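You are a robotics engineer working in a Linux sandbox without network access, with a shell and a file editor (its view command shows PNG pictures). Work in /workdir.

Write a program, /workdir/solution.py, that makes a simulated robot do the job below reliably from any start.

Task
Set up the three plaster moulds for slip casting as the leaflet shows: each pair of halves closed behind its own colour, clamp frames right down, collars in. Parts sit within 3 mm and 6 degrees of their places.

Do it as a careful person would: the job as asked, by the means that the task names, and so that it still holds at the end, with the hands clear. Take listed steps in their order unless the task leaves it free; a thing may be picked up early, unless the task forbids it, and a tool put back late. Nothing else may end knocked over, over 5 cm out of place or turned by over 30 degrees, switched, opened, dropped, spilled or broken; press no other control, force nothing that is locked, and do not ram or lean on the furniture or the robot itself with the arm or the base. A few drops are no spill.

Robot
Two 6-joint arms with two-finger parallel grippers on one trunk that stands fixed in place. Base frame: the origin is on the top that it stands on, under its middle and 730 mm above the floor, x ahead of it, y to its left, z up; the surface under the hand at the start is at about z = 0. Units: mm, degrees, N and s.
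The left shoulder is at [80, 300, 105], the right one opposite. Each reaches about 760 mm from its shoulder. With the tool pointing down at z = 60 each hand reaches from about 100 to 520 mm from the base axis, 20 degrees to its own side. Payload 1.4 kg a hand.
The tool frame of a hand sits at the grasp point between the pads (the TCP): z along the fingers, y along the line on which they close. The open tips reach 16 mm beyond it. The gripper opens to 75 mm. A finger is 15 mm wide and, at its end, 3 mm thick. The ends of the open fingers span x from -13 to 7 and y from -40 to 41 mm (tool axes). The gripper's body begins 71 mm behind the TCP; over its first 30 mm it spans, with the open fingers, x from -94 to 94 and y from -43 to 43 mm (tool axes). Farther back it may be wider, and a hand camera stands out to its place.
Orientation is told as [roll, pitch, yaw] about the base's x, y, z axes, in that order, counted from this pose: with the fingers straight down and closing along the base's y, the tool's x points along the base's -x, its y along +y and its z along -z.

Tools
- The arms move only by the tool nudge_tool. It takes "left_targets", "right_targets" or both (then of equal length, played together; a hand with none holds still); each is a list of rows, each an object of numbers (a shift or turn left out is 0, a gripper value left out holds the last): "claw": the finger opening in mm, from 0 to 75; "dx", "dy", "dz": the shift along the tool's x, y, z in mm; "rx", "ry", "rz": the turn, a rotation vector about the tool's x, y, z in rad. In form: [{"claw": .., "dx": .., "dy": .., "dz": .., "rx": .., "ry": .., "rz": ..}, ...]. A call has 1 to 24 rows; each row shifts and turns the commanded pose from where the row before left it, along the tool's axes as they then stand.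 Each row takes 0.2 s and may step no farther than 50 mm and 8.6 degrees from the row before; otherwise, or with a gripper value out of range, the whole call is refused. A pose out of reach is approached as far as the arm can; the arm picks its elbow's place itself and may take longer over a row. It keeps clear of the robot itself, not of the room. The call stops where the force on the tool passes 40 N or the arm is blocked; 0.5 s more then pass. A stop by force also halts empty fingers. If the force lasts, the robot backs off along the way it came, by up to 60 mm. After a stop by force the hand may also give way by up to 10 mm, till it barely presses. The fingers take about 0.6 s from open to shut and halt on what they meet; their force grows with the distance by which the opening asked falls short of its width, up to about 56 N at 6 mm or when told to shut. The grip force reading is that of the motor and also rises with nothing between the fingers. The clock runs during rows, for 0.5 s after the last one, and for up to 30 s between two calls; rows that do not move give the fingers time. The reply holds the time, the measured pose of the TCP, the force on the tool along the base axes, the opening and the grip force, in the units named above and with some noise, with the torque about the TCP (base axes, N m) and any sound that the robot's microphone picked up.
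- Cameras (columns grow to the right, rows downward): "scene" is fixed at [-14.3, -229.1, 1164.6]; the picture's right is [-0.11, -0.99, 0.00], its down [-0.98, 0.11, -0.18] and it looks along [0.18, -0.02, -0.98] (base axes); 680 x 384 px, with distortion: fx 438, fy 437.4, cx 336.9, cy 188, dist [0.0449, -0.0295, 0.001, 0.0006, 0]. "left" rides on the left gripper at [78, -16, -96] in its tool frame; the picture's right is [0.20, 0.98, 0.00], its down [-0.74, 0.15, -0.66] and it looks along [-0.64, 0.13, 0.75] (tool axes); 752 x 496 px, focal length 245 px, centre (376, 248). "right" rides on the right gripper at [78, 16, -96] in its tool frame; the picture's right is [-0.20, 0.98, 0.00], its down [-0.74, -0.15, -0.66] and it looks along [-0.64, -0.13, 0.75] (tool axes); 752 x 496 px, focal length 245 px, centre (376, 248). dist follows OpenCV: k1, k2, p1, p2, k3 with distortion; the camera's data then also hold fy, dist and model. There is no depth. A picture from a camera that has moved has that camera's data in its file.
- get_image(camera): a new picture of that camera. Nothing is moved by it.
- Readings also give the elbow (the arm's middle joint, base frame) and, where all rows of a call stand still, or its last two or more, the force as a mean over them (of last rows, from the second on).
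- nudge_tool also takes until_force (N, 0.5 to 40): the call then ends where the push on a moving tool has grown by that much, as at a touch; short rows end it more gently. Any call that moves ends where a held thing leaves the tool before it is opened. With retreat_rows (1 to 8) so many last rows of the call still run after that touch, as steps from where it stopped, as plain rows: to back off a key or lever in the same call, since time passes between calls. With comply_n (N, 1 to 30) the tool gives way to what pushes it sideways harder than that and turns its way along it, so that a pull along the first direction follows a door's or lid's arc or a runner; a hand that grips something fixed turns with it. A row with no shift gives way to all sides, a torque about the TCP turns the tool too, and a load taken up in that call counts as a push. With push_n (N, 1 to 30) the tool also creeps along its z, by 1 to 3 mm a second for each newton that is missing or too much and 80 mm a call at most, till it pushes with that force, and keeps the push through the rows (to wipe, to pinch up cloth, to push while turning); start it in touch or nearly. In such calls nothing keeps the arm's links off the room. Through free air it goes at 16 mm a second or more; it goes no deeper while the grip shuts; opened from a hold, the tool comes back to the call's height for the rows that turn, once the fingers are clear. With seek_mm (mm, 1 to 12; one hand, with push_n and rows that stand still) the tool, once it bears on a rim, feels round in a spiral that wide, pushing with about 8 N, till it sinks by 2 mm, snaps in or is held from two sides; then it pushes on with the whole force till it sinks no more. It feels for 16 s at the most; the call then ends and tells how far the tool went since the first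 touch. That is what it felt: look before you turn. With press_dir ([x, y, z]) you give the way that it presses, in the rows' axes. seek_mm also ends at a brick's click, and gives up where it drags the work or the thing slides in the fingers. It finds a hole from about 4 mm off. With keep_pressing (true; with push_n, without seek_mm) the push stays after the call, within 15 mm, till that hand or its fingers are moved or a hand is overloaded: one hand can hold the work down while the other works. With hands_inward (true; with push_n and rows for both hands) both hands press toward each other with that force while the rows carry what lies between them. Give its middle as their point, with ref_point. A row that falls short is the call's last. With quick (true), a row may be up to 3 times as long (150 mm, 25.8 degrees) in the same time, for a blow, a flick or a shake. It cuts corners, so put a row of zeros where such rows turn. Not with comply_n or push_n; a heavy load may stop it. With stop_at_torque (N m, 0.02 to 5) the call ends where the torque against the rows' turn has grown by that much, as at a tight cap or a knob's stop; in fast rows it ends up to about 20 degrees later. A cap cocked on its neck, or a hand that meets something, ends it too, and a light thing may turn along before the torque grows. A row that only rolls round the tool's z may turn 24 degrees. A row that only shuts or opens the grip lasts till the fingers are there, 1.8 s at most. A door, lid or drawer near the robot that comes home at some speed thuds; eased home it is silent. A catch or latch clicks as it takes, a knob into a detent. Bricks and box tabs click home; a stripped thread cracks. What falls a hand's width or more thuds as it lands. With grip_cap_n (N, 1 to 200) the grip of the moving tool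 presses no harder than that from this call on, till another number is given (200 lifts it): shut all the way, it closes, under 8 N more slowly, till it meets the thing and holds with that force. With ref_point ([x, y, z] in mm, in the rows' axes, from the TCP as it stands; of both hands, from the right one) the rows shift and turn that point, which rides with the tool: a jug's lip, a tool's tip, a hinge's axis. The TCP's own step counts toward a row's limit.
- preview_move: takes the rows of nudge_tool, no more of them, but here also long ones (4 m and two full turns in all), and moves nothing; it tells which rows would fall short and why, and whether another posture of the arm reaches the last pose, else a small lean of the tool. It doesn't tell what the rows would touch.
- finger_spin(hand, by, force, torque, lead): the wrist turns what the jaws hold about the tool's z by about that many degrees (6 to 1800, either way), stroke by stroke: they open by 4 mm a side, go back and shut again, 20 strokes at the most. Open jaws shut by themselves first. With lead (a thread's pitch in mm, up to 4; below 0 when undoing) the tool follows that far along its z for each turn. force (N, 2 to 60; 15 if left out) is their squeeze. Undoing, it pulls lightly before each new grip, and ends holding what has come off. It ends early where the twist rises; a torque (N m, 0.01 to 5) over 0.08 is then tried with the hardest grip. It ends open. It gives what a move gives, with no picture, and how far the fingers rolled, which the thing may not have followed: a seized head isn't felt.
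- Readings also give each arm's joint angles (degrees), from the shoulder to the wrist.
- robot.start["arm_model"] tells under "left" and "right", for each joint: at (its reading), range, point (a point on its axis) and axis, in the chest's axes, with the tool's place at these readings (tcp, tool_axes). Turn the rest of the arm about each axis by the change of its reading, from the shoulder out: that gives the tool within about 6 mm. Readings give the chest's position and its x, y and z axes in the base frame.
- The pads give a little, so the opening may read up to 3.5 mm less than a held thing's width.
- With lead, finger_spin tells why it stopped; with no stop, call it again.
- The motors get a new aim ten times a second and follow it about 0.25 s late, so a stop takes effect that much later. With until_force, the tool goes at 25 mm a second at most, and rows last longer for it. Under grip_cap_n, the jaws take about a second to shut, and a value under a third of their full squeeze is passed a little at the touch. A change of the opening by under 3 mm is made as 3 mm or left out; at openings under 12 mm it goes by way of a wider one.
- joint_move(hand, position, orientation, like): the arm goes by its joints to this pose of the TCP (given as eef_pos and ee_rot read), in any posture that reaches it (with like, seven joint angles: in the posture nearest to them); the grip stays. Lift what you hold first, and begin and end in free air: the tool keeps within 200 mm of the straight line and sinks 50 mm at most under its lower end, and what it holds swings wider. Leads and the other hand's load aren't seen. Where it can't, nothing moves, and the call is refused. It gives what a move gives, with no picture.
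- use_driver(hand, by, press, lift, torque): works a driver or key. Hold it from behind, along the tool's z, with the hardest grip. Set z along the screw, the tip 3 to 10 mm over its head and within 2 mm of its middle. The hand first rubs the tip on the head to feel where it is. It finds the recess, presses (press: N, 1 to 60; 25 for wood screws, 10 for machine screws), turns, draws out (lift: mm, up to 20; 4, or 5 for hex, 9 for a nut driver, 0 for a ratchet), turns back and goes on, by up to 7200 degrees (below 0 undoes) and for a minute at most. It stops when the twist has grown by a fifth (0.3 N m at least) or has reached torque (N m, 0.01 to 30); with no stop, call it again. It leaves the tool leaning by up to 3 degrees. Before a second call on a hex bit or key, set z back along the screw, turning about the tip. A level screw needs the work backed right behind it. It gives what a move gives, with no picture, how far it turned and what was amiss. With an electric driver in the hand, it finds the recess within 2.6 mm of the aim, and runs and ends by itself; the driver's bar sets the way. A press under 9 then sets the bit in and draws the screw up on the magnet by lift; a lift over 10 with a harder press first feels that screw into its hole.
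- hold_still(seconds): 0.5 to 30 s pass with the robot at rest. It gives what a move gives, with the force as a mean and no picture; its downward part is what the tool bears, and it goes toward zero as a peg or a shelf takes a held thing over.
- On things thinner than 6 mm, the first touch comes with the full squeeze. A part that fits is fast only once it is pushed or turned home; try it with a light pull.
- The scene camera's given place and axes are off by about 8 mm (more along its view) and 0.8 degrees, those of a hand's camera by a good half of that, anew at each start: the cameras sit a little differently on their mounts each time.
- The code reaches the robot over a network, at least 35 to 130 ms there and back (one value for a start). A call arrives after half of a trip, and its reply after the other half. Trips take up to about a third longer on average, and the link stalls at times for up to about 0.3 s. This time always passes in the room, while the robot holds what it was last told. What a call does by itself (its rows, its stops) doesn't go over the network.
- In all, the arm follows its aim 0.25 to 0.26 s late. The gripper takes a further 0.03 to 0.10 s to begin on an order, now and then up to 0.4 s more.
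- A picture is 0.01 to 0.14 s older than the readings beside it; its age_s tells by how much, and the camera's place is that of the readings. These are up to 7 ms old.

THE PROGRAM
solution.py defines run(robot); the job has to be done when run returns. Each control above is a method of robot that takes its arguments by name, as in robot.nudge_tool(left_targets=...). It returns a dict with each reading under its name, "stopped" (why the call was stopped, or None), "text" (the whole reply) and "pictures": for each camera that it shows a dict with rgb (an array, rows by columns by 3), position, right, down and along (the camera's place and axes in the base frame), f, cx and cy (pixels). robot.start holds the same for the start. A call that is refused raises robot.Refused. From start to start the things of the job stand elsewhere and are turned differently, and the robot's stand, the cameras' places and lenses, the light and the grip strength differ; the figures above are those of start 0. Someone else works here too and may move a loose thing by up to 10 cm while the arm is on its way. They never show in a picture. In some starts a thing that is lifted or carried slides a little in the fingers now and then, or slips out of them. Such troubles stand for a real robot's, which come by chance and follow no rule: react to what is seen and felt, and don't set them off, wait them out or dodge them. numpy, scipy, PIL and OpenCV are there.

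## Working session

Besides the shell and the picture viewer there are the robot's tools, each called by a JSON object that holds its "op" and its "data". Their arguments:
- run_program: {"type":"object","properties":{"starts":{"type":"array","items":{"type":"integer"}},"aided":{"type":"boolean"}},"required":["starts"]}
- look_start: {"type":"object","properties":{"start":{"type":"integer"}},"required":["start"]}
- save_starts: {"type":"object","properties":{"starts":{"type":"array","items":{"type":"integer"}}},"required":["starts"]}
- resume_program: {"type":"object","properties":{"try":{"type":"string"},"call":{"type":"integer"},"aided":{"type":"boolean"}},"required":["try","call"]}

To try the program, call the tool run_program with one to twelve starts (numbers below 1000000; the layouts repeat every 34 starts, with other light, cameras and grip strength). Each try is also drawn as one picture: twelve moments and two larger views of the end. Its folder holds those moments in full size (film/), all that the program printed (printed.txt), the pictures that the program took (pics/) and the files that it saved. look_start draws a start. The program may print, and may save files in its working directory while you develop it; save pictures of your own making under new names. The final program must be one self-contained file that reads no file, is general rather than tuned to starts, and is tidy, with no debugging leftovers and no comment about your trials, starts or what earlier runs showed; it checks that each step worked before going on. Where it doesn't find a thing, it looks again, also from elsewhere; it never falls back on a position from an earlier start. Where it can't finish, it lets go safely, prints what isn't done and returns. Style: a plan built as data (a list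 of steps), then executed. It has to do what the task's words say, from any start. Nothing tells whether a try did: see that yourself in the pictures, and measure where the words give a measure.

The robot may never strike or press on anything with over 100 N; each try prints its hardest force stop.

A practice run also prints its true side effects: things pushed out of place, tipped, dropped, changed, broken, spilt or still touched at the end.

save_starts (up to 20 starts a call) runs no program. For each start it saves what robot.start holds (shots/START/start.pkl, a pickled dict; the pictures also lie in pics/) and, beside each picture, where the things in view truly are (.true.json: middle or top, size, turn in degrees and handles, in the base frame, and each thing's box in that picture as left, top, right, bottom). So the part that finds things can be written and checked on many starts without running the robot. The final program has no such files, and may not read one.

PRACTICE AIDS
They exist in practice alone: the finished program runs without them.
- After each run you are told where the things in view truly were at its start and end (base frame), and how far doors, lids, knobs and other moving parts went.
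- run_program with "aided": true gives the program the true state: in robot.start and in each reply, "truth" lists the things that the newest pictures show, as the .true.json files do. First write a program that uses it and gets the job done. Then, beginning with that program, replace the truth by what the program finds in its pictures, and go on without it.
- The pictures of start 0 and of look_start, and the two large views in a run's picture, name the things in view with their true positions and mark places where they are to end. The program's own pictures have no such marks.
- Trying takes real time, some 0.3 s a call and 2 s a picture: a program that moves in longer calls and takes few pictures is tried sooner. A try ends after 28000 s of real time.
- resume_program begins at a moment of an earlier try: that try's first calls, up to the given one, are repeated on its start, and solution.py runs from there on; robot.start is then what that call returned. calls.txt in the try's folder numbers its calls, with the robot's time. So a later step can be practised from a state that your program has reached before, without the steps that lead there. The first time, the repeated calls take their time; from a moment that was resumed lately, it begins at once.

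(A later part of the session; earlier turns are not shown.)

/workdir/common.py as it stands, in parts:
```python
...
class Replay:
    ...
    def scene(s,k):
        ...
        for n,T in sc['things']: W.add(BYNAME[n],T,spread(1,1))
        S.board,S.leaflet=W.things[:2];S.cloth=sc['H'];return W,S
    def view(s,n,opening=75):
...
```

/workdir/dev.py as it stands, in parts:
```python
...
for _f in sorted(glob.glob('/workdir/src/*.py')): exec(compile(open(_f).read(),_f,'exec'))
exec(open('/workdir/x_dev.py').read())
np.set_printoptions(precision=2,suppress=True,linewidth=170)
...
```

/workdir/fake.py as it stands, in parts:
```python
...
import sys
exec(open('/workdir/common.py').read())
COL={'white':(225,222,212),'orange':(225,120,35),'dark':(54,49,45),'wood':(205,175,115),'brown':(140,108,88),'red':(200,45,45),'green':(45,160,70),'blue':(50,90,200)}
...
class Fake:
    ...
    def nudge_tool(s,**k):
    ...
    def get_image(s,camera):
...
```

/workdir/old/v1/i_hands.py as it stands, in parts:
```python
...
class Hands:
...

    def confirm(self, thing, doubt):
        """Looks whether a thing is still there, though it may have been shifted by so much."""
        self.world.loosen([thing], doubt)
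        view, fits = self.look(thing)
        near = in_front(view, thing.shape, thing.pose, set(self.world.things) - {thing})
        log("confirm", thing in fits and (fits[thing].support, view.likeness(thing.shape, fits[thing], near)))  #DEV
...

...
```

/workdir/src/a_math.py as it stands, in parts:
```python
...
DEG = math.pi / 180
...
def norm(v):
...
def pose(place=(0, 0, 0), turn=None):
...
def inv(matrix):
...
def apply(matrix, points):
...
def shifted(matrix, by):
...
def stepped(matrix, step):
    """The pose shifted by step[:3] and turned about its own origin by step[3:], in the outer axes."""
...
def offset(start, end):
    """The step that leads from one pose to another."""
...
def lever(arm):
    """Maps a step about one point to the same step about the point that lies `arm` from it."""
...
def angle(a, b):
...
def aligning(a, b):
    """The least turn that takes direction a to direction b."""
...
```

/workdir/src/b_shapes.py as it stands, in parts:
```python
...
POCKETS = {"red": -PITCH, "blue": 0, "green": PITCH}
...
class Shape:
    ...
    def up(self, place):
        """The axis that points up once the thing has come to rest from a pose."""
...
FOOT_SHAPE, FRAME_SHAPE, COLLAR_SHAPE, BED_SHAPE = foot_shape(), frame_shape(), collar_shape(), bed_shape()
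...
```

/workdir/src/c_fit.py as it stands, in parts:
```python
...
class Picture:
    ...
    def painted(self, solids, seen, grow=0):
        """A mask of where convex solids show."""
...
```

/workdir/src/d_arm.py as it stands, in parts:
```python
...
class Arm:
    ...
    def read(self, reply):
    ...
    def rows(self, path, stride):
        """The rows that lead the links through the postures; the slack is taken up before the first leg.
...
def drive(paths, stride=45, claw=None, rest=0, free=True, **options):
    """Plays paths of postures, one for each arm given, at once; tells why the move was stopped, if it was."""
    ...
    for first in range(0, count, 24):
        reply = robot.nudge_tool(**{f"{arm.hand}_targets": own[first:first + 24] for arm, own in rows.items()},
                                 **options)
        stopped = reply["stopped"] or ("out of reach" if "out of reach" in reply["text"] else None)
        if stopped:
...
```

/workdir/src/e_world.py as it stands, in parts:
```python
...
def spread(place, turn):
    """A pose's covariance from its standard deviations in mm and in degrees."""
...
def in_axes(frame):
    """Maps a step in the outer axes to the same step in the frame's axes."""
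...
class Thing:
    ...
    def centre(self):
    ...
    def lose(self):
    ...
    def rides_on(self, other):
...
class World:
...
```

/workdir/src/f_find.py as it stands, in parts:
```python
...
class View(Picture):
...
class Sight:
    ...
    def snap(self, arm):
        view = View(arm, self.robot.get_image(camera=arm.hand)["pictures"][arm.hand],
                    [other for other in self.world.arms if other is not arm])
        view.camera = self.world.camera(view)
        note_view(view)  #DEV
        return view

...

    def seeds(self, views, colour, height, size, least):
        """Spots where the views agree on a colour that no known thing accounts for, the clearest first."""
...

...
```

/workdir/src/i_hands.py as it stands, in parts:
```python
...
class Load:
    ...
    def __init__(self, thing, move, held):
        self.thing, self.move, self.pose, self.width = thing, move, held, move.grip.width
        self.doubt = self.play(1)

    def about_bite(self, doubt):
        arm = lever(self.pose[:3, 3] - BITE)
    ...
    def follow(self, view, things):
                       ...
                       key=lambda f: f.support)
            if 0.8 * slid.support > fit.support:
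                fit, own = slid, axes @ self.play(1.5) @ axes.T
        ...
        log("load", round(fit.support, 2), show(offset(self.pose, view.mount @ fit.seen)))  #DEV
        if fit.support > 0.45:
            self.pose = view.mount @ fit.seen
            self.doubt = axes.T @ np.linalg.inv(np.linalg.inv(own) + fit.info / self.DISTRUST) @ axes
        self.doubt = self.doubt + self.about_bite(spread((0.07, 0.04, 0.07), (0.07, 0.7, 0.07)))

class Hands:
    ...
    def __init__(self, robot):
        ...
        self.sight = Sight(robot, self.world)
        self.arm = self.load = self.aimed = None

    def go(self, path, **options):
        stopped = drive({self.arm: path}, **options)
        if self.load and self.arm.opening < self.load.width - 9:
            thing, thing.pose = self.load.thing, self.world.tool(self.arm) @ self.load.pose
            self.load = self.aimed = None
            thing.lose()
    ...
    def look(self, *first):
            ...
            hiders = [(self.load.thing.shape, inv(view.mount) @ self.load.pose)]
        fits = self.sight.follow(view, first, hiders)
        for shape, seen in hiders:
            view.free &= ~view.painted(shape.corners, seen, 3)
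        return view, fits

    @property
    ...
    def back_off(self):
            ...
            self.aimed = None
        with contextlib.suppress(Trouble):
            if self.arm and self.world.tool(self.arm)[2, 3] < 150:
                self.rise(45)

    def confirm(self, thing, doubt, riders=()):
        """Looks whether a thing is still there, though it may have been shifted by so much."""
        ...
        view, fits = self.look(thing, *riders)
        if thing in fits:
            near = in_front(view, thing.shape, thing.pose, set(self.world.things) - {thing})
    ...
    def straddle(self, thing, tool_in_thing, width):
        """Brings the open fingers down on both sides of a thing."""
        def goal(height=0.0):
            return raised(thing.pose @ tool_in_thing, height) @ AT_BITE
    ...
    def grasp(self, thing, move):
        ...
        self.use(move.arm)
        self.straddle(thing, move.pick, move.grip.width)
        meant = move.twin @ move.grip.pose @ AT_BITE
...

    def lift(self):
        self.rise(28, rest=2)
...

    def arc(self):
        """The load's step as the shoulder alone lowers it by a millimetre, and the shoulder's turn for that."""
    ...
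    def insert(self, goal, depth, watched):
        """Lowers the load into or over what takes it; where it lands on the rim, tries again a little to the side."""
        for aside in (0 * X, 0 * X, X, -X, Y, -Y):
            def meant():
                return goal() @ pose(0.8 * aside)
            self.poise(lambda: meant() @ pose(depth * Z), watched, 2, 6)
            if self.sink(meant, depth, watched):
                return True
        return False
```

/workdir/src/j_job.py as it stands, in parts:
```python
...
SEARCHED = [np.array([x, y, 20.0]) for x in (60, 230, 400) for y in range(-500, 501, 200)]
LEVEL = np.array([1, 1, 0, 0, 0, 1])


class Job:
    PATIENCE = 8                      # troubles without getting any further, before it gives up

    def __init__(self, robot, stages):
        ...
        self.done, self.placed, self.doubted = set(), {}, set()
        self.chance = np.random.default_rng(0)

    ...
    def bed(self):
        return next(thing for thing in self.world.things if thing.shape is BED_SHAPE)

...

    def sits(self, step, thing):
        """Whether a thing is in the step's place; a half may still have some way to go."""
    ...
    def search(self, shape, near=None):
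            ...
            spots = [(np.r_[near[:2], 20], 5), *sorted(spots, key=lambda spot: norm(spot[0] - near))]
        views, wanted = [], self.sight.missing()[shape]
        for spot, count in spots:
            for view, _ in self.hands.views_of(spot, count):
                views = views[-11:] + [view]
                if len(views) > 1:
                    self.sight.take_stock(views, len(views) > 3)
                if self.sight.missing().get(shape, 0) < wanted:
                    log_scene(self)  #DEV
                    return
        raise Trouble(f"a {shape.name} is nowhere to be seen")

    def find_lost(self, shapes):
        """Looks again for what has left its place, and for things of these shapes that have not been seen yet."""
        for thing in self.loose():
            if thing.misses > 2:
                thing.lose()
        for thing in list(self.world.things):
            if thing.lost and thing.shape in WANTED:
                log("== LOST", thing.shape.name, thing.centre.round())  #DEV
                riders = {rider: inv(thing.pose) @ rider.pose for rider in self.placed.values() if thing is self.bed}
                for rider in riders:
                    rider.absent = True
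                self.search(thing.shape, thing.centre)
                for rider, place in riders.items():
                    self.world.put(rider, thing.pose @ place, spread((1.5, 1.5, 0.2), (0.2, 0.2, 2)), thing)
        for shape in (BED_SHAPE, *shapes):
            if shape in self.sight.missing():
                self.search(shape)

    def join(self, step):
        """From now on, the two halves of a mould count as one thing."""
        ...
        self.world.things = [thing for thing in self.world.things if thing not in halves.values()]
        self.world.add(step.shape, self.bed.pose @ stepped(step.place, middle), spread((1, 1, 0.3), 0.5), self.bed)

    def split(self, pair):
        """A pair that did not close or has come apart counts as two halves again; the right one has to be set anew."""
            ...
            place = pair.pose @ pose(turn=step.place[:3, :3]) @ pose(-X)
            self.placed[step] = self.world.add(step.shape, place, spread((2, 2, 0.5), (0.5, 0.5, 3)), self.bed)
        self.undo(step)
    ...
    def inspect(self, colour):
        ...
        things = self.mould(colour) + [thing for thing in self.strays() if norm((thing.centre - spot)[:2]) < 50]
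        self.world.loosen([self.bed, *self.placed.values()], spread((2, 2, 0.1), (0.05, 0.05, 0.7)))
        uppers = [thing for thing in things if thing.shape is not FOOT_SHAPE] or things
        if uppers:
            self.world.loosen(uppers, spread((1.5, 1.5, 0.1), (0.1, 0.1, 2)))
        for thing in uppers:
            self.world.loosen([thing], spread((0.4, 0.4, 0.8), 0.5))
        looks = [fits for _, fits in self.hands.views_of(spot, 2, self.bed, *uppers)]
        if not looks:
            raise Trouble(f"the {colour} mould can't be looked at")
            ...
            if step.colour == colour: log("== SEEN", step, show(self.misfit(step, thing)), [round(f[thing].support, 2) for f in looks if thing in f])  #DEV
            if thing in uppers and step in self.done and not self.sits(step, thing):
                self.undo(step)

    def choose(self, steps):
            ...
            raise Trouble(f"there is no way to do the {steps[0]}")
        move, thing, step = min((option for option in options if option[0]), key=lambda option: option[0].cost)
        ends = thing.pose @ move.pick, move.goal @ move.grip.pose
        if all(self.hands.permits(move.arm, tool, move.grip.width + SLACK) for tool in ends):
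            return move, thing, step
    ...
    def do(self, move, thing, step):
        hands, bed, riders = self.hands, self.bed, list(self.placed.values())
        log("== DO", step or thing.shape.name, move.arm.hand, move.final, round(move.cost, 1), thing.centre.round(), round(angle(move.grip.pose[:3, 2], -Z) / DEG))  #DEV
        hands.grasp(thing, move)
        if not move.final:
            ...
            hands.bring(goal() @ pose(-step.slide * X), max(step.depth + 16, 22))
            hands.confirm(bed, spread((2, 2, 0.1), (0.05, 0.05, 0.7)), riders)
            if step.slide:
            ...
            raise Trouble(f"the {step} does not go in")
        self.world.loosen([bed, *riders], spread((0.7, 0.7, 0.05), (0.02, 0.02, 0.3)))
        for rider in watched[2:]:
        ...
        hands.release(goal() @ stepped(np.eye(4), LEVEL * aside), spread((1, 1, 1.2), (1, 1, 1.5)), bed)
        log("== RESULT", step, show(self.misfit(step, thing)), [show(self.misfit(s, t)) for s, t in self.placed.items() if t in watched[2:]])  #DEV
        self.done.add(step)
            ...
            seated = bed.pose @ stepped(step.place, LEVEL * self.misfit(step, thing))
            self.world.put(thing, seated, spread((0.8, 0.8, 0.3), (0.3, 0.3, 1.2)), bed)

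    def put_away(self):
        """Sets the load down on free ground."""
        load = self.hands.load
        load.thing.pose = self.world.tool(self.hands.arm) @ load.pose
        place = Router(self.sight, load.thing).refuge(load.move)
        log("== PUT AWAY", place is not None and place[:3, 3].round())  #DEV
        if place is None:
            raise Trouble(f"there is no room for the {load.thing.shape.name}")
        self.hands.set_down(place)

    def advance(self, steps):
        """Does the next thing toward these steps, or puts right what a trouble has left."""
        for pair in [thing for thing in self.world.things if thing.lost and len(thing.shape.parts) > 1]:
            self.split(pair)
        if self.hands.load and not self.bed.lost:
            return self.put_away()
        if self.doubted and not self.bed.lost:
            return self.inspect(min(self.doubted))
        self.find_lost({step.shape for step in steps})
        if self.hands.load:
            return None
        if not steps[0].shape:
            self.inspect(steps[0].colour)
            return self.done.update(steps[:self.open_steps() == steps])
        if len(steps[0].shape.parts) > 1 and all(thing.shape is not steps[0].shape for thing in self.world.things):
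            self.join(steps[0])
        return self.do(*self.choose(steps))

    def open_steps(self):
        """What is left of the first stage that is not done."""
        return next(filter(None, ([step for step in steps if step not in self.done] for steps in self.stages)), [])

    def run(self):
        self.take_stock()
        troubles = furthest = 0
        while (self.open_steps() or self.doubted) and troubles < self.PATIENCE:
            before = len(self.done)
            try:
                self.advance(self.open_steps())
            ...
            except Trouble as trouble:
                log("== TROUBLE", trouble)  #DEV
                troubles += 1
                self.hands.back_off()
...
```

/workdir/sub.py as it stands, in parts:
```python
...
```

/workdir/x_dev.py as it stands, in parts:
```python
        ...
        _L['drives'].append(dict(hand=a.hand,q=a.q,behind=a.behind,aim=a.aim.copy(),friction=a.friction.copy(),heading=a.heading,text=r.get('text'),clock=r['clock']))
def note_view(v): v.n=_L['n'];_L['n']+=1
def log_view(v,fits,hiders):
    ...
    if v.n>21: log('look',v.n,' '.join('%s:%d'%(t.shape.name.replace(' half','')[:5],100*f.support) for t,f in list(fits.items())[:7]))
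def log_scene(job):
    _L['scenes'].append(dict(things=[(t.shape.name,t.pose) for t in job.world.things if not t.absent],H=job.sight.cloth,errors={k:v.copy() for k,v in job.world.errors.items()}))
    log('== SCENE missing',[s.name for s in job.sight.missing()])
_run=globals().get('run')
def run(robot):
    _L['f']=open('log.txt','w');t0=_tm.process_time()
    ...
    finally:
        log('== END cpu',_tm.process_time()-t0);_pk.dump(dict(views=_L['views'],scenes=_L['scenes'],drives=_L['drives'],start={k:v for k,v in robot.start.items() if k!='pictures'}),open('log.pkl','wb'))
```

```bash
cd /workdir && cat > e2.py <<'EOF'
exec(open('sub.py').read())
sub('d','''        reply = robot.nudge_tool(**{f"{arm.hand}_targets": own[first:first + 24] for arm, own in rows.items()},
                                 **options)
''','''        targets = {f"{arm.hand}_targets": own[first:first + 24] for arm, own in rows.items()}
        try:
            reply = robot.nudge_tool(**targets, **options)
        except robot.Refused as refusal:
            reply = {**robot.hold_still(seconds=0.5), "stopped": f"refused ({refusal})"}
''')
sub('f','''        view = View(arm, self.robot.get_image(camera=arm.hand)["pictures"][arm.hand],
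                    [other for other in self.world.arms if other is not arm])
        view.camera = self.world.camera(view)
        note_view(view)  #DEV
''','''        reply = self.robot.get_image(camera=arm.hand)
        view = View(arm, reply["pictures"][arm.hand], [other for other in self.world.arms if other is not arm])
        view.camera = self.world.camera(view)
        note_view(view, reply)  #DEV
''')
sub('f','''    def seeds(self,''','''    def sway(self, bed):
        """How a bed that juts out over the board's edge may rock on it, as a doubt of its pose."""
        pockets = apply(bed.pose, [(x, 0, 0) for x in POCKETS.values()])
        depths = on_board(self.board.pose, pockets)
        way = inward(self.board.pose, pockets[depths.argmin()])
        pivot = pockets[depths.argmin()] - way * depths.min()
        step = lever(bed.pose[:3, 3] - pivot) @ np.r_[0, 0, 0, np.cross(way, Z)] * 1.5 * DEG
        return np.outer(step, step) * (depths.min() < 12 and depths.max() > -60)

    def seeds(self,''')
# ---- hands
sub('i','''        self.thing, self.move, self.pose, self.width = thing, move, held, move.grip.width
        self.doubt = self.play(1)
''','''        self.thing, self.move, self.pose, self.width = thing, move, held, move.grip.width
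        self.doubt, self.origin = self.play(1), thing.pose @ move.twin
        self.misses = 0               # how often in a row it did not show as it should
''')
sub('i','if 0.8 * slid.support > fit.support:','if slid.support > max(0.55, 1.25 * fit.support):')
sub('i','''        if fit.support > 0.45:
            self.pose = view.mount @ fit.seen
''','''        self.misses = 0 if fit.support > 0.5 else self.misses + 1
        if not self.misses:
            self.pose = view.mount @ fit.seen
''')
sub('i','''        fits = self.sight.follow(view, first, hiders)
        for shape, seen in hiders:
            view.free &= ~view.painted(shape.corners, seen, 3)
        return view, fits
''','''        if self.touched and first and first[0].shape is BED_SHAPE:
            self.world.loosen(first[0], self.sight.sway(first[0]))
        fits, self.touched = self.sight.follow(view, first, hiders), False
        for shape, seen in hiders:
            view.free &= ~view.painted(shape.corners, seen, 3)
        if self.load and self.load.misses == 3:
            raise Trouble(f"what the fingers hold does not look like the {self.load.thing.shape.name}")
        return view, fits
''')
sub('i','''        self.arm = self.load = self.aimed = None

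    def go(self, path, **options):
        stopped = drive({self.arm: path}, **options)
''','''        self.arm = self.load = self.aimed = None
        self.touched = False          # whether the hand may have borne on something since the last look

    def go(self, path, **options):
        stopped = drive({self.arm: path}, **options)
        self.touched |= not options.get("free", True) or bool(stopped)
''')
between('i','    def confirm(','        if thing in fits:','''    def confirm(self, thing, doubt):
        """Looks whether a thing is still there, though it may have been shifted by so much."""
        self.world.loosen(thing, doubt)
        view, fits = self.look(thing)
''')
between('i','        self.straddle(thing, move.pick','    def lift(','''        grip = move.grip
        self.straddle(thing, move.twin @ grip.pose, grip.width)
        bite, meant = inv(thing.pose @ move.twin) @ self.world.tool(self.arm) @ AT_BITE, grip.pose @ AT_BITE
        across = meant[:3, 1].round()
        bite = shifted(bite, across * (across @ (meant - bite)[:3, 3]))
        for squeeze in SQUEEZES:
            self.go([self.arm.link], claw=0, rest=4, free=False, grip_cap_n=squeeze)
            excess = self.arm.opening - grip.width
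            log("closed", self.arm.opening, show(in_axes(meant) @ offset(meant, bite)))  #DEV
            if -6 < excess < (9 if grip.askew else 0.3 if grip.width > 40 else 2.5):
                if excess < 0.3:
                    bite[:3, :3] = aligning(bite[:3, 1], across) @ bite[:3, :3]
                self.load, thing.absent = Load(thing, move, AT_BITE @ inv(bite)), True
                return
        self.let_go(grip.width)
        thing.lose()
        raise Trouble(f"the {thing.shape.name} was not gripped well")

''')
sub('i','''        self.aimed = None
        self.confirm(thing, spread(0.1, 0.1))
''','''        self.aimed = None
        for bed in (other for other in self.world.things if other.shape is BED_SHAPE and thing.rides_on(other)):
            self.world.loosen(bed, self.sight.sway(bed))
        self.confirm(thing, spread(0.1, 0.1))
''')
sub('i','''    def arc(self):''','''    def lay_down(self):
        """Lowers the load where it is, until it touches, and lets it go."""
        held = self.world.tool(self.arm) @ self.load.pose
        drops = np.linspace(0, apply(held, self.load.thing.shape.outline)[:, 2].min() + 10, 6)[1:]
        drive({self.arm: [self.world.posture(self.arm, shifted(held, -drop * Z), self.frame) for drop in drops]},
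              free=False, until_force=10)
        self.let_go(self.load.width)
        self.rise(70)

    def arc(self):''')
sub('i','''        for aside in (0 * X, 0 * X, X, -X, Y, -Y):
            def meant():
                return goal() @ pose(0.8 * aside)
            self.poise(lambda: meant() @ pose(depth * Z), watched, 2, 6)
            if self.sink(meant, depth, watched):
''','''        bed = watched[0]
        for aside in (0 * X, 0 * X, X, -X, Y, -Y):
            self.poise(lambda: goal() @ pose(0.8 * aside + depth * Z), watched, 2, 6)
            on_bed = inv(bed.pose) @ goal() @ pose(0.8 * aside)
            if self.sink(lambda: bed.pose @ on_bed, depth, watched):
''')
# ---- job
sub('j','PATIENCE = 8 ','PATIENCE = 12')
sub('j','''        self.chance = np''','''        self.redone = dict.fromkeys(POCKETS, 0)
        self.chance = np''')
between('j','    def sits(','    def goal(','''    def sits(self, step, thing, leeway=0.0):
        """Whether a thing is in the step's place; a half may still have some way to go."""
        error = self.misfit(step, thing)
        return not thing.lost and norm(error[:2]) < 2.7 + 2 * bool(step.gap) + leeway and -4 < error[2] < 2.6 + leeway \\
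            and max(norm(error[3:5]), abs(error[5])) < (4.5 + leeway) * DEG

    def base(self, step):
        """What the step's part comes to stand on."""
        stage = "foot" if step.gap else step.fits
        return self.placed.get(self.step(stage, step.colour), self.bed)

    def rocks(self, colour):
        """Whether a load in that pocket may tip the bed over the board's edge, one way or the other."""
        depth = on_board(self.sight.board.pose, apply(self.bed.pose, POCKETS[colour] * X))
        return depth > -10 if angle(self.bed.pose[:3, 2], Z) > 1.5 * DEG else depth < 10

''')
between('j','        views, wanted = [], self.sight.missing()[shape]','    def join(','''        views, wanted = [], self.sight.missing()[shape]
        for spot, count in spots:
            for i, (view, _) in enumerate(self.hands.views_of(spot, count)):
                views = views[-11:] + [view]
                if len(views) > 1:
                    self.sight.take_stock(views, POSSIBLE if len(views) > 3 else SURE, True, i in (2, 4))
                if self.sight.missing().get(shape, 0) < wanted:
                    log_scene(self)  #DEV
                    return
        raise Trouble(f"a {shape.name} is nowhere to be seen")

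    def recover(self, thing):
        """Looks for a thing that has left its place; it may have knocked against what stood near."""
        log("== LOST", thing.shape.name, thing.centre.round())  #DEV
        riders = {rider: inv(thing.pose) @ rider.pose for rider in self.placed.values() if thing is self.bed}
        for rider in riders:
            rider.absent = True
        for other in self.loose():
            if norm((other.centre - thing.centre)[:2]) < 120:
                self.world.loosen(other, spread((3, 3, 0.2), (0.2, 0.2, 4)))
        self.doubted.update(step.colour for step, part in self.placed.items()
                            if part in riders or norm((part.centre - thing.centre)[:2]) < 130)
        self.search(thing.shape, thing.centre)
        for rider, place in riders.items():
            self.world.put(rider, thing.pose @ place, spread((1, 1, 0.2), (0.2, 0.2, 1.5)), rider.base)

''')
sub('j','''spread((1, 1, 0.3), 0.5), self.bed)
''','''spread((1, 1, 0.3), 0.5),
                       self.base(step))
''')
sub('j','spread((2, 2, 0.5), (0.5, 0.5, 3)), self.bed)','spread((2, 2, 0.5), (0.5, 0.5, 3)), self.base(step))')
between('j','        self.world.loosen([self.bed, *self.placed.values()]','        looks = [','''        uppers = [thing for thing in things if thing.shape is not FOOT_SHAPE] or things
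        plays = {thing: step.play for step, thing in self.placed.items()}
        self.world.loosen(self.bed, NUDGED + self.sight.sway(self.bed))
        for thing in uppers:
            play = min(1.5, plays.get(thing, np.inf) / 3)
            self.world.loosen(thing, spread((play, play, 0.8), (0.5, 0.5, 1.3 * play)))
''')
sub('j','''            if thing in uppers and step in self.done and not self.sits(step, thing):
                self.undo(step)
''','''            if thing in uppers and step in self.done and not self.sits(step, thing, 0.3 * min(self.redone[colour], 3)):
                self.redone[colour] += 1
                self.undo(step)
''')
sub('j','''key=lambda option: option[0].cost)
        ends = thing.pose @ move.pick, move.goal @ move.grip.pose
''','''
                                key=lambda option: option[0].cost + 6 * (bool(option[2]) and self.rocks(option[2].colour)))
        ends = thing.pose @ move.twin @ move.grip.pose, move.goal @ move.grip.pose
''')
sub('j','if option[0]), \n','if option[0]),\n')
sub('j','hands, bed, riders = self.hands, self.bed, list(self.placed.values())','hands, bed = self.hands, self.bed')
sub('j','''round(angle(move.grip.pose[:3, 2], -Z) / DEG))  #DEV
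''','''round(angle(move.grip.pose[:3, 2], -Z) / DEG), move.grip.askew); log_scene(self, 0)  #DEV
''')
sub('j','hands.confirm(bed, spread((2, 2, 0.1), (0.05, 0.05, 0.7)), riders)','hands.confirm(bed, NUDGED + self.sight.sway(bed))')
between('j','        self.world.loosen([bed, *riders]','        log("== RESULT"','''        base = self.base(step)
        self.world.loosen(bed, NUDGED / 8)
        for part in watched[1:]:
            if part.shape is not FOOT_SHAPE and part.base.shape is FOOT_SHAPE:
                self.world.loosen(part, spread((1, 1, 0.05), (0.05, 0.05, 1)))
        aside, play = np.clip(-in_axes(goal()) @ hands.error(goal()), -step.play, step.play), min(1, step.play * 0.7)
        hands.release(goal() @ stepped(np.eye(4), LEVEL * aside), spread((play, play, 1.2), (1, 1, 1.5)), base)
''')
sub('j','spread((0.8, 0.8, 0.3), (0.3, 0.3, 1.2)), bed)','spread((0.8 * play, 0.8 * play, 0.3), (0.3, 0.3, 1.2)), base)')
between('j','    def put_away(','    def open_steps(','''    def put_away(self):
        """Sets the load down on free ground, or else where it came from; it has to be made out afresh there."""
        load = self.hands.load
        load.thing.pose = self.world.tool(self.hands.arm) @ load.pose
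        place = Router(self.sight, load.thing).refuge(load.move)
        log("== PUT AWAY", place is not None and place[:3, 3].round())  #DEV
        self.hands.set_down(load.origin if place is None else place)
        if not self.bed.lost:
            load.thing.lose()

    def advance(self, steps):
        """Puts right what a trouble has left, or else does the next thing toward these steps."""
        for thing in self.loose():
            if thing.misses > 2:
                thing.lose()
        for pair in [thing for thing in self.world.things if thing.lost and len(thing.shape.parts) > 1]:
            self.split(pair)
        lost = [thing for thing in self.world.things if thing.lost and thing not in self.placed.values()]
        unseen = [shape for shape in (BED_SHAPE, *(step.shape for step in steps)) if shape in self.sight.missing()]
        if BED_SHAPE in unseen:
            self.recover(self.bed) if lost else self.search(BED_SHAPE)
        elif self.hands.load:
            self.put_away()
        elif self.doubted:
            self.inspect(min(self.doubted))
        elif lost:
            self.recover(lost[0])
        elif unseen:
            self.search(unseen[0])
        elif not steps[0].shape:
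            self.inspect(steps[0].colour)
            self.done.update(steps[:self.open_steps() == steps])
        else:
            if len(steps[0].shape.parts) > 1 and all(thing.shape is not steps[0].shape for thing in self.world.things):
                self.join(steps[0])
            self.do(*self.choose(steps))

''')
sub('j','''                log("== TROUBLE", trouble)  #DEV
''','''                log("== TROUBLE", trouble); log_scene(self, 0)  #DEV
''')
between('j','''        with contextlib.suppress(Trouble):
            if self.hands.load:''','def run(robot)','''        self.finish()

    def finish(self):
        """Leaves the hands empty and clear, and tells what is not done."""
        for action in (self.put_away, self.hands.lay_down):
            with contextlib.suppress(Trouble):
                if self.hands.load:
                    action()
        with contextlib.suppress(Trouble):
            self.hands.use(None)
        undone = [str(step) for stage in self.stages for step in stage
                  if step not in self.done or step in self.placed and not self.sits(step, self.placed[step], 0.3)]
        undone += [f"a new look at the {colour} mould" for colour in sorted(self.doubted)]
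        print(f"Not done: {', '.join(undone)}." if undone else "All three moulds are set up.")


''')
sub('j','''LEVEL = np.array([1, 1, 0, 0, 0, 1])
''','''LEVEL = np.array([1, 1, 0, 0, 0, 1])
NUDGED = spread((2, 2, 0.1), (0.05, 0.05, 0.7))     # how far the bed may have gone since it was last seen
''')
sub('x_dev.py',"def note_view(v): v.n=_L['n'];_L['n']+=1","def note_view(v,r=None):\n    v.n=_L['n'];_L['n']+=1\n    if r and r.get('truth'): _L.setdefault('truth',{})[v.n]=r['truth']")
sub('x_dev.py',"def log_scene(job):\n    _L['scenes'].append(dict(","def log_scene(job,say=1):\n    _L['scenes'].append(dict(n=_L['n'],")
sub('x_dev.py',"H=job.sight.cloth,","H=job.sight.cloth if say else None,")
sub('x_dev.py',"    log('== SCENE missing'","    if say: log('== SCENE missing'")
sub('x_dev.py',"drives=_L['drives'],","drives=_L['drives'],truth=_L.get('truth'),")
sub('common.py',"S.cloth=sc['H']","S.cloth=s.d['scenes'][0]['H']")
EOF
python e2.py; cat fake.py; cat dev.py | head -30
```

```text
# crude offline robot for code-path tests: fake.py start [slip_prob] [move_prob]
import sys
exec(open('/workdir/common.py').read())
COL={'white':(225,222,212),'orange':(225,120,35),'dark':(54,49,45),'wood':(205,175,115),'brown':(140,108,88),'red':(200,45,45),'green':(45,160,70),'blue':(50,90,200)}
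class Refused(Exception): pass
class Fake:
    Refused=Refused
    def __init__(s,st,slip=0,move=0):
        r=f'/workdir/runs/009_start{st}';s.start=survey_run(r)[0].start;s.rng=np.random.default_rng(1);s.slip,s.move=slip,move
        sc=pickle.load(open(f'/workdir/scenes/{st}.pkl','rb'))
        names={x.name:x for x in [*WANTED,BOARD_SHAPE,LEAFLET_SHAPE]}
        s.things=[[names[n],T.copy()] for n,T in sc['things']]
        s.L={h:Linkage(s.start['arm_model'][h],np.array(s.start['chest position'])) for h in HANDS}
        s.q={h:s.L[h].joints(s.start[f'{h}_joint angles']) for h in HANDS};s.cmd={h:s.L[h].tool(s.q[h]) for h in HANDS}
        s.mount={h:Arm(s,h).mount for h in HANDS};s.open={h:75. for h in HANDS};s.held={};s.clock=0
        s.nom={h:inv(s.cmd[h])@Picture(s.start['pictures'][h]).camera for h in HANDS}
        s.w=World([Arm(s,h) for h in HANDS])
    def true(s,h):
        a=s.w.arms[HANDS.index(h)];return s.w.tool(a,s.q[h])
    def reply(s):
        r=dict(stopped=None,text='',clock=s.clock)
        for h in HANDS:
            T=s.L[h].tool(s.q[h]);a=np.zeros(7);a[JOINTS]=(s.q[h]*s.L[h].signs+ZERO)/DEG
            r.update({f'{h}_grip_width':s.open[h],f'{h}_contact_force':[0,0,0],f'{h}_finger_force':0,f'{h}_eef_pos':T[:3,3],f'{h}_joint angles':a,f'{h}_ee_rot':Rotation.from_matrix(T[:3,:3]@TOOL_DOWN).as_euler('xyz',degrees=True)})
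        return r
    def nudge_tool(s,**k):
        for h in HANDS:
            rows=k.get(f'{h}_targets',[]);assert len(rows)<=24
            for row in rows:
                v=np.array([row.get(n,0) for n in('dx','dy','dz','rx','ry','rz')]);assert norm(v[:3])<=50 and norm(v[3:])<=8.6*DEG,v
                s.cmd[h]=s.cmd[h]@pose(v[:3],rot(v[3:]));q=s.L[h].solve(s.cmd[h]);assert s.L[h].room(q)>0,q/DEG
                b=np.array([.27,.97,.85,.58,.63,.52])*DEG*s.w.arms[HANDS.index(h)].burden(q);q0=s.q[h];s.q[h]=np.clip(s.q[h],q-b,q+b)
                T=s.true(h)
                if h in s.held:
                    t,G=s.held[h];bed=next(o[1] for o in s.things if o[0] is BED_SHAPE)
                    for st in sum(_all_steps(),[]):
                        if st.shape is t[0] and norm(((bed@st.place)-T@G)[:2,3])<5:
                            while ((T@G)-bed@st.place)[2,3]<0: s.q[h][1]-=.02*DEG;T=s.true(h)
                    t[1]=T@G
                    if s.rng.random()<s.slip: s.drop(h,True);s.open[h]=0;print('FAKE slip');return dict(s.reply(),stopped='left')
                if 'claw' in row:
                    if row['claw']<5:
                        s.open[h]=0.;t=min(s.things,key=lambda t:norm(apply(t[1],t[0].centre)-T[:3,3]) if t[0].radius<100 else 1e9)
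                        tw=[o for o in s.things if o[0] is t[0] and 'half' in t[0].name and norm(o[1][:3,3]-t[1][:3,3])<8]
                        if len(tw)==2 and abs(T[:3,1]@t[1][:3,0])>.9:
                            bed=next(o[1] for o in s.things if o[0] is BED_SHAPE);tw.sort(key=lambda o:-o[1][:3,0]@bed[:3,0]);t=tw[0];t[1][:3,3]=(t[1][:3,3]+tw[1][1][:3,3])/2
                            t[0]=PAIR_SHAPES[t[0].name.split()[0]];s.things=[o for o in s.things if o is not tw[1]]
                        if norm(apply(t[1],t[0].centre)-T[:3,3])<45:
                            G=inv(T)@t[1]
                            if t[0] is not COLLAR_SHAPE: ax=max([X,-X,Y,-Y],key=lambda a:G[1,:3]@a);c=apply(G,t[0].centre);G=pose(c)@pose(turn=aligning(G[:3,:3]@ax,Y))@pose(-c)@G
                            G[1,3]-=apply(G,t[0].centre)[1];s.held[h]=t,G;s.open[h]=49.3 if 'pair' in t[0].name else np.ptp(apply(G,t[0].outline)[:,1])-2;t[1]=T@G
                    else:
                        s.open[h]=row['claw']
                        if h in s.held: s.drop(h)
        s.clock+=.5+.2*max(len(k.get(f'{h}_targets',[])) for h in HANDS)
        if s.rng.random()<s.move:
            t=s.things[s.rng.integers(len(s.things))]
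            if t[0].radius<100 and t[1][2,3]<15 and not any(t is x[0] for x in s.held.values()):
                for _ in range(30):
                    T=stepped(t[1],np.r_[s.rng.uniform(-70,70,2),0,0,0,s.rng.uniform(-1,1)])
                    if on_board(s.things[0][1],T[:3,3])>40 and all(o is t or o[0] is BOARD_SHAPE or np.linalg.norm(apply(o[1],shape_points(o[0]))[:,:2]-T[:2,3],axis=1).min()>55 for o in s.things): T[2,3]=9+t[1][2,3]-apply(t[1],t[0].outline)[:,2].min();t[1]=T;print('FAKE moved',t[0].name);break
        return s.reply()
    def preview_move(s,**k): return dict(text='every row is in reach')
    def drop(s,h,slip=False):
        t,G=s.held.pop(h);sh,T=t;bed=next(o[1] for o in s.things if o[0] is BED_SHAPE)
        for st in sum(_all_steps(),[]):
            if st.shape is sh and not slip:
                e=min((offset(bed@st.place,T@tw) for tw in sh.twins),key=lambda e:norm(e[3:]))
                if norm(e[:2])<5 and norm(e[3:])<.2: t[1]=stepped(bed@st.place,e*[1,1,0,0,0,1]);return
        up=max(sh.ups,key=lambda a:T[2,:3]@a);T=pose(T[:3,3],aligning(T[:3,:3]@up,Z)@T[:3,:3])
        while any(o is not t and o[0] is not BOARD_SHAPE and np.linalg.norm(apply(o[1],shape_points(o[0]))[:,:2]-apply(T,sh.centre)[:2],axis=1).min()<(42 if slip else 20) for o in s.things): T[:2,3]+=s.rng.normal(0,10,2)
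        T[2,3]+=9*(on_board(s.things[0][1],T[:3,3])>0)-apply(T,sh.outline)[:,2].min();t[1]=T
    def get_image(s,camera):
        h=camera;C=s.true(h)@s.mount[h];back=inv(C);S=2;f=245*S;W,H=752*S,496*S
        im=np.full((H,W,3),(190,165,110),np.float32);zb=np.zeros((H,W),np.float32);light=unit((.3,.5,.8))
        def face(P,col,bias=1):
            P=apply(back,P);n=unit(np.cross(P[1]-P[0],P[2]-P[0]));d=n@P[0];Q=[]
            if abs(d)<1e-3: return
            for a,b in zip(P,np.roll(P,-1,0)):
                if a[2]>8: Q.append(a)
                if (a[2]>8)!=(b[2]>8): Q.append(a+(b-a)*(8-a[2])/(b[2]-a[2]))
            if len(Q)<3: return
            Q=np.array(Q);px=f*Q[:,:2]/Q[:,2:]+(W/2-.5,H/2-.5);lo=np.clip(px.min(0),0,(W,H)).astype(int);hi=np.clip(px.max(0)+2,0,(W,H)).astype(int)
            if (hi<=lo).any(): return
            m=np.zeros((hi-lo)[::-1],np.uint8);cv2.fillConvexPoly(m,((px-lo)*8).round().astype(np.int32),1,shift=3)
            iz=((n[0]*(np.arange(lo[0],hi[0],dtype=np.float32)-W/2+.5)/f)[None]+(n[1]*(np.arange(lo[1],hi[1],dtype=np.float32)-H/2+.5)/f+n[2])[:,None])/d*bias
            z=zb[lo[1]:hi[1],lo[0]:hi[0]];m=(m>0)&(iz>z);z[m]=iz[m];im[lo[1]:hi[1],lo[0]:hi[0]][m]=col
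        def solid(c,T,col):
            key=c.tobytes()
            if key not in _F:
                _F[key]=[]
                for pl in hull(c):
                    P=c[np.abs(c@pl[:3]+pl[3])<.05];u=unit(P[0]-P.mean(0));_F[key].append((P[np.argsort(np.arctan2((P-P.mean(0))@np.cross(pl[:3],u),(P-P.mean(0))@u))],pl))
            eye=apply(inv(T),C[:3,3])
            for P,pl in _F[key]:
                if eye@pl[:3]+pl[3]>0 and len(P)>2: face(apply(T,P),np.array(col)*(.72+.28*(T[:3,:3]@pl[:3])@light))
        for sh,T in s.things:
            for c in sh.corners: solid(c,T,COL[sh.colour])
            for col,P,n in sh.patches: face(apply(T,P),COL[col],1.002)
            if sh is COLLAR_SHAPE: face(apply(T,drum([(16.8,26)],20)),(24,21,19),1.002)
        for c in gripper_solids(round(s.open[h]))[:-1]: solid(c,s.true(h),(30,30,30))
        im=cv2.resize(im,(752,496),interpolation=cv2.INTER_AREA);N=s.L[h].tool(s.q[h])@s.nom[h]
        s.last=im.clip(0,255).astype(np.uint8)
        return dict(pictures={h:dict(rgb=s.last,f=245,cx=376,cy=248,position=N[:3,3],right=N[:3,0],down=N[:3,1],along=N[:3,2])})
_F={};_all_steps=leaflet_steps
if __name__=='__main__':
    a=sys.argv[1:]+[0,0];os.makedirs('/tmp/f'+a[0],exist_ok=True);os.chdir('/tmp/f'+a[0]);R=Fake(int(a[0]),float(a[1]),float(a[2]));run(R);print('clock',R.clock)
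import glob,json,os,pickle,time
KEEP=1
from PIL import Image
for _f in sorted(glob.glob('/workdir/src/*.py')): exec(compile(open(_f).read(),_f,'exec'))
exec(open('/workdir/x_dev.py').read())
np.set_printoptions(precision=2,suppress=True,linewidth=170)
def loadpic(f):
    d=json.load(open(f[:-4]+'.json'));d['rgb']=np.array(Image.open(f).convert('RGB'));return d
def overlay(pic,items,scale=4,r=None,size=None):
    """items: (shape,seen). returns upright crop"""
    px=np.vstack([pic.edges(s,T)[1] for s,T in items])
    if r=='full': x0,y0,x1,y1=0,0,pic.size[0],pic.size[1]
    else:
        c=(px.min(0)+px.max(0))/2 if len(px) else pic.size/2
        r=r or (int((px.max(0)-px.min(0)).max()/2+10) if len(px) else 100)
        x0,y0=(c-r).astype(int);x1,y1=x0+2*r,y0+2*r
        if size: scale=size/(2*r)
    im=np.array(Image.fromarray(pic.rgb).crop((x0,y0,x1,y1)).resize((round((x1-x0)*scale),round((y1-y0)*scale)),Image.BICUBIC))
    for p in px: cv2.circle(im,tuple(np.round(((p-(x0,y0)+0.5)*scale-0.5)*4).astype(int).tolist()),4 if scale>1.5 else 2,(0,255,255),-1,cv2.LINE_AA,2)
    return np.ascontiguousarray(im[::-1,::-1])
def sheet(ims,out,cols=4,labels=None):
    h=max(i.shape[0] for i in ims);w=max(i.shape[1] for i in ims)
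    M=np.zeros((h*((len(ims)+cols-1)//cols),w*cols,3),np.uint8)
    for k,i in enumerate(ims):
        i=i.copy()
        if labels: cv2.putText(i,labels[k],(3,13),0,0.45,(0,255,0),1,cv2.LINE_AA)
        M[k//cols*h:k//cols*h+i.shape[0],k%cols*w:k%cols*w+i.shape[1]]=i
    Image.fromarray(M).save(out)
def truths(start):
    th={}
```

```bash
cd /workdir && cat > e3.py <<'EOF'
exec(open('sub.py').read())
sub('i','''        if self.touched and first and first[0].shape is BED_SHAPE:
            self.world.loosen(first[0], self.sight.sway(first[0]))
        fits, self.touched = self.sight.follow(view, first, hiders), False
''','''        for bed in self.world.things:
            if bed.shape is BED_SHAPE and any(thing is bed or thing.rides_on(bed) for thing in first):
                self.world.loosen(bed, self.sight.sway(bed))
        fits = self.sight.follow(view, first, hiders)
''')
sub('i','''        self.touched = False          # whether the hand may have borne on something since the last look
''','')
sub('i','''        self.touched |= not options.get("free", True) or bool(stopped)
''','')
sub('i','''        for bed in (other for other in self.world.things if other.shape is BED_SHAPE and thing.rides_on(other)):
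            self.world.loosen(bed, self.sight.sway(bed))
''','')
sub('j','NUDGED + self.sight.sway(self.bed)','NUDGED')
sub('j','NUDGED + self.sight.sway(bed)','NUDGED')
sub('j','return next(thing for thing in self.world.things if thing.shape is BED_SHAPE)','return next((thing for thing in self.world.things if thing.shape is BED_SHAPE), None)')
sub('j','''        lost = [thing for thing in self.world.things if thing.lost and thing not in self.placed.values()]
        unseen = [shape for shape in (BED_SHAPE, *(step.shape for step in steps)) if shape in self.sight.missing()]
        if BED_SHAPE in unseen:
            self.recover(self.bed) if lost else self.search(BED_SHAPE)
''','''        lost = [thing for thing in self.world.things if thing.lost]
        unseen = [step.shape for step in steps if step.shape in self.sight.missing()]
        if not self.bed:
            self.search(BED_SHAPE)
        elif self.bed.lost:
            self.recover(self.bed)
''')
EOF
python e3.py; export OMP_NUM_THREADS=1 OPENBLAS_NUM_THREADS=1; python lint.py; (timeout 560 python fake.py 105 > /tmp/o105 2>&1 &) ; timeout 560 python fake.py 112 0.002 0.01 > /tmp/o112 2>&1; sleep 5; cat /tmp/o105 /tmp/o112; grep "==" /tmp/f105/log.txt | cut -c1-150 | tail -30;  grep "==" /tmp/f112/log.txt | grep -v "RESULT\|SEEN" | cut -c1-150 | tail -70
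```

```text
unused local drum turns
unused local square outward
unused local pair_shape turn
unused local gripper_solids opening
unused local gripper_solids side
unused local visible_edges turn
unused local track pixels
unused local track across
unused local preview count
unused local drive stride
unused local drive first
unused local robot_solids ball
unused local lambda light
unused local lambda light
unused local lambda light
unused local lambda light
unused local lambda light
unused local lambda light
unused local palette a
unused local palette b
unused local identify near
unused local identify reach
unused local identify ground
unused local grips point
unused local grips along
unused local grips width
unused local grips heights
unused local overhang shape
unused local __init__ without
unused local aloft inward
unused local aloft out
unused local leaflet_steps base
unused local mould colour
unused local misfit step
unused local misfit seen
unused local choose shapes
unused local _one c
unused top: ['CAP', 'half_shape', 'pair_shape', 'run']
unused methods: []
long lines: [401, 946, 1183, 1287, 1525, 1620, 1646, 2101, 2348, 2351, 2354, 2355, 2359, 2360, 2362, 2370]
== UNDO closed pair of the red mould
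== DO closed pair of the red mould left True 0.50 [237. 289.  62.] 0 False
== RESULT closed pair of the red mould [-1.5 -3.0 -0.4 -1.3 1.6 0.4] []
== SEEN foot of the red mould [-0.3 -3.3 0.7 -0.1 0.2 0.1] [0.81]
== SEEN closed pair of the red mould [-0.4 -3.5 -0.3 -1.6 0.7 0.2] [0.63, 0.6]
== UNDO closed pair of the red mould
== DO closed pair of the red mould left True 0.70 [238. 289.  62.] 0 False
== RESULT closed pair of the red mould [-0.1 -3.3 0.5 -2.8 -0.4 -0.0] []
== SEEN foot of the red mould [-0.2 -3.3 0.8 -0.1 0.2 0.1] [0.8]
== SEEN closed pair of the red mould [-0.8 0.8 1.8 -1.5 -0.1 -0.3] [0.6, 0.63]
== DO closed pair of the blue mould left True 0.50 [241. 185.  74.] 10 False
== TROUBLE what the fingers hold does not look like the blue pair
== PUT AWAY [368. 196.   9.]
== SPLIT blue
== UNDO right half of the blue mould
== SEEN foot of the blue mould [-1.5 -2.1 0.6 -0.2 -0.2 -0.1] [0.81, 0.87]
== SEEN left half of the blue mould [-10.0 128.2 -29.9 -0.1 -0.1 -91.2] [0.6, 0.31]
== UNDO left half of the blue mould
== DO left half of the blue mould left True 1.00 [384. 196.  44.] 0 False
== TROUBLE the blue half is not where it was
== LOST blue half [384. 196.  44.]
== SCENE missing []
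== DO left half of the blue mould left True 0.90 [354. 192.  44.] 10 False
== TROUBLE the blue half was not gripped well
== LOST blue half [354. 192.  44.]
== SCENE missing []
== SEEN foot of the blue mould [-1.5 -2.0 0.2 -0.5 -0.2 -0.2] [0.83, 0.87]
== DO left half of the blue mould left True 1.60 [372. 192.  44.] 0 False
== TROUBLE the blue half is not where it was
== LOST blue half [372. 192.  44.]
== SCENE missing ['foot']
== SCENE missing []
== DO foot of the blue mould right True 0.00 [ 343. -442.   12.] 0 False
== DO foot of the red mould left True 0.30 [254. 387.  21.] 10 False
== DO foot of the green mould left True 0.10 [311. 233.  20.] 0 False
== DO left half of the red mould left True 0.70 [160. 148.  29.] 10 False
== DO left half of the blue mould right True 1.80 [ 225. -222.   44.] 0 False
== DO left half of the green mould left True 1.10 [305. 299.  39.] 0 False
== DO right half of the green mould right True 1.30 [ 365. -237.   38.] 10 False
== DO right half of the red mould right False 11.10 [ 163. -375.   30.] 30 False
== DO right half of the red mould left True 1.50 [229.  56.  32.] 10 False
== DO right half of the blue mould left False 13.50 [563. 341.  15.] 110 False
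== DO right half of the blue mould left False 8.70 [426. 477.  14.] 50 False
== DO right half of the blue mould right True 1.30 [256.  85.  44.] 10 False
== DO closed pair of the red mould right True 0.80 [358. -19.  60.] 10 False
== SLID [2.4 0.1 5.1 -0.1 3.3 -0.0]
== TROUBLE what the fingers hold does not look like the red pair
== PUT AWAY [ 424. -112.    9.]
== SPLIT red
== UNDO right half of the red mould
== UNDO left half of the red mould
== DO left half of the red mould right True 3.30 [ 436. -101.   32.] 10 False
== TROUBLE the red half is not where it was
== LOST red half [ 436. -101.   32.]
```

```bash
cd /workdir && grep "== RESULT" /tmp/f105/log.txt | cut -c1-150 | head -14; grep -n -A40 "DO closed pair of the blue" /tmp/f105/log.txt | grep -v drive | cut -c1-170 | head -40; cat /tmp/o105 /tmp/o112; for r in runs/017*; do echo $r $(awk '/== DO/{p=($3=="closed")} p&&/^load/{printf "%s ",$2}' $r/log.txt); done; cat lint.py | head -5
```

```text
== RESULT foot of the red mould [-1.0 -2.4 0.0 -0.1 -0.1 0.1] []
== RESULT foot of the blue mould [-1.4 -1.8 0.3 -0.1 -0.0 -0.1] []
== RESULT foot of the green mould [-1.1 -1.1 0.1 -0.2 -0.0 0.0] []
== RESULT left half of the red mould [-0.9 -1.2 0.6 -0.3 -0.2 0.1] []
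== RESULT left half of the green mould [-1.6 -0.5 0.4 -0.2 -0.2 -0.0] []
== RESULT left half of the blue mould [-2.0 -0.8 0.1 0.0 0.2 -0.1] []
== RESULT right half of the green mould [1.3 -1.3 0.1 -0.1 0.6 0.0] ['[-1.0 -0.7 -0.1 -0.1 0.6 0.2]']
== RESULT right half of the blue mould [0.4 -1.1 0.2 -0.3 -0.3 -0.5] ['[-2.0 -1.1 -0.0 -0.0 0.2 -0.1]']
== RESULT right half of the red mould [1.1 -1.2 1.1 -0.4 -0.5 -0.3] ['[-1.0 -1.3 -0.1 -0.1 0.2 0.2]']
== RESULT closed pair of the red mould [0.2 -3.6 0.3 -2.7 -0.4 0.0] []
== RESULT closed pair of the red mould [-0.2 -3.1 1.0 0.5 -0.3 -0.0] []
== RESULT closed pair of the red mould [-1.5 -3.0 -0.4 -1.3 1.6 0.4] []
== RESULT closed pair of the red mould [-0.1 -3.3 0.5 -2.8 -0.4 -0.0] []
1584:== DO closed pair of the blue mould left True 0.50 [241. 185.  74.] 10 False
1585-travel left [array([292., 281., 168.]), array([229., 184., 173.]), array([229., 184., 173.])]
1587-look 335 blue :76 bed:89 board:57 green:77 green:85 red p:59 foot:50
1588-confirm 0.77 2.39
1589-steer [-1.0 -1.3 -37.3 0.2 -0.2 -0.2] [-0.77 -1.17  9.44 -8.2  -0.4  -0.47] 
1591-look 336 blue :76 bed:89 board:68 green:77 green:86 red p:57 foot:69
1592-confirm 0.77 2.28
1593-aligned [-1.0 -0.3 3.0 0.1 -0.3 -0.1]
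1594-steer [-1.0 -0.3 -22.4 0.1 -0.3 -0.1] [-0.5  -0.47  5.42 -5.14 -0.35 -0.34] 
1596-look 337 blue :77 bed:88 board:74 green:77 green:87 red p:56 foot:53
1597-confirm 0.78 2.17
1598-steer [-1.4 0.2 -1.2 -0.0 0.1 -0.1] [ 0.    0.    0.    0.27  0.2  -0.01] 
1600-look 338 blue :78 bed:89 board:75 green:77 green:86 red p:56 foot:54
1601-aligned [-0.3 -0.0 -1.1 -0.0 -0.1 -0.1]
1603-closed 49.30 [-0.5 0.0 -1.0 -0.0 0.1 -0.1]
1604-load 0.37 [-0.4 0.3 0.5 -0.0 -0.5 -0.0]
1605-look 339 bed:88 board:75 green:77 green:86 red p:56 foot:53 foot:63
1606-landing 0 [-0.1 2.9 -4.1 -0.7 -0.2 0.2]
1607-steer [4.1 -0.6 0.0 -0.9 -0.4 0.2] [ 0.    0.    0.   -0.62 -0.4  -0.16] 
1609-load 0.29 [1.1 0.3 0.5 -0.1 0.6 0.0]
1610-look 340 bed:89 board:73 green:77 green:87 red p:57 foot:54 foot:62
1611-aligned [0.5 0.2 0.0 -0.8 0.3 -0.0]
1612-dip 6.70
1614-load 0.29 [1.2 0.3 0.4 -0.1 0.8 0.0]
1615-look 341 bed:89 board:73 green:77 green:85 red p:59 foot:51 foot:63
1616-== TROUBLE what the fingers hold does not look like the blue pair
1618-== PUT AWAY [368. 196.   9.]
1619-travel left [array([229., 181., 156.]), array([360., 196., 120.]), array([360., 196., 101.])]
1621-load 0.30 [1.5 0.3 0.4 -0.1 1.0 0.0]
1622-look 342 board:66 bed:75 foot:73 green:66 green:64 foot:31 frame:77
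1623-steer [0.1 -0.7 -16.0 -0.9 -0.1 -0.4] [ 0.51 -0.02  3.69 -3.97  0.87  0.85] 
runs/017_start102
runs/017_start105 0.83 0.93 0.93 0.87
runs/017_start108 0.75 0.71 0.71 0.74 0.72 0.75 0.74 0.74 0.71
runs/017_start110 0.80 0.79 0.81 0.86 0.84
runs/017_start112 0.82 0.83 0.85 0.84 0.85
runs/017_start115 0.84 0.91 0.91 0.91 0.91 0.91 0.85 0.86 0.85
runs/017_start116
runs/017_start117 0.69 0.77 0.77 0.78 0.78 0.72
runs/017_start121 0.84 0.87 0.90 0.90 0.91 0.91 0.91 0.86
runs/017_start130 0.89 0.87 0.86 0.85 0.87 0.86 0.87 0.87 0.86 0.87 0.88 0.87 0.86 0.88 0.88 0.87 0.83 0.87 0.86 0.83 0.85
import ast,builtins,sys,symtable
src=open(sys.argv[1] if len(sys.argv)>1 else 'solution.py').read()
t=symtable.symtable(src,'s','exec')
top={s.get_name() for s in t.get_symbols() if s.is_assigned() or s.is_imported() or s.is_namespace()}
used=set()
```

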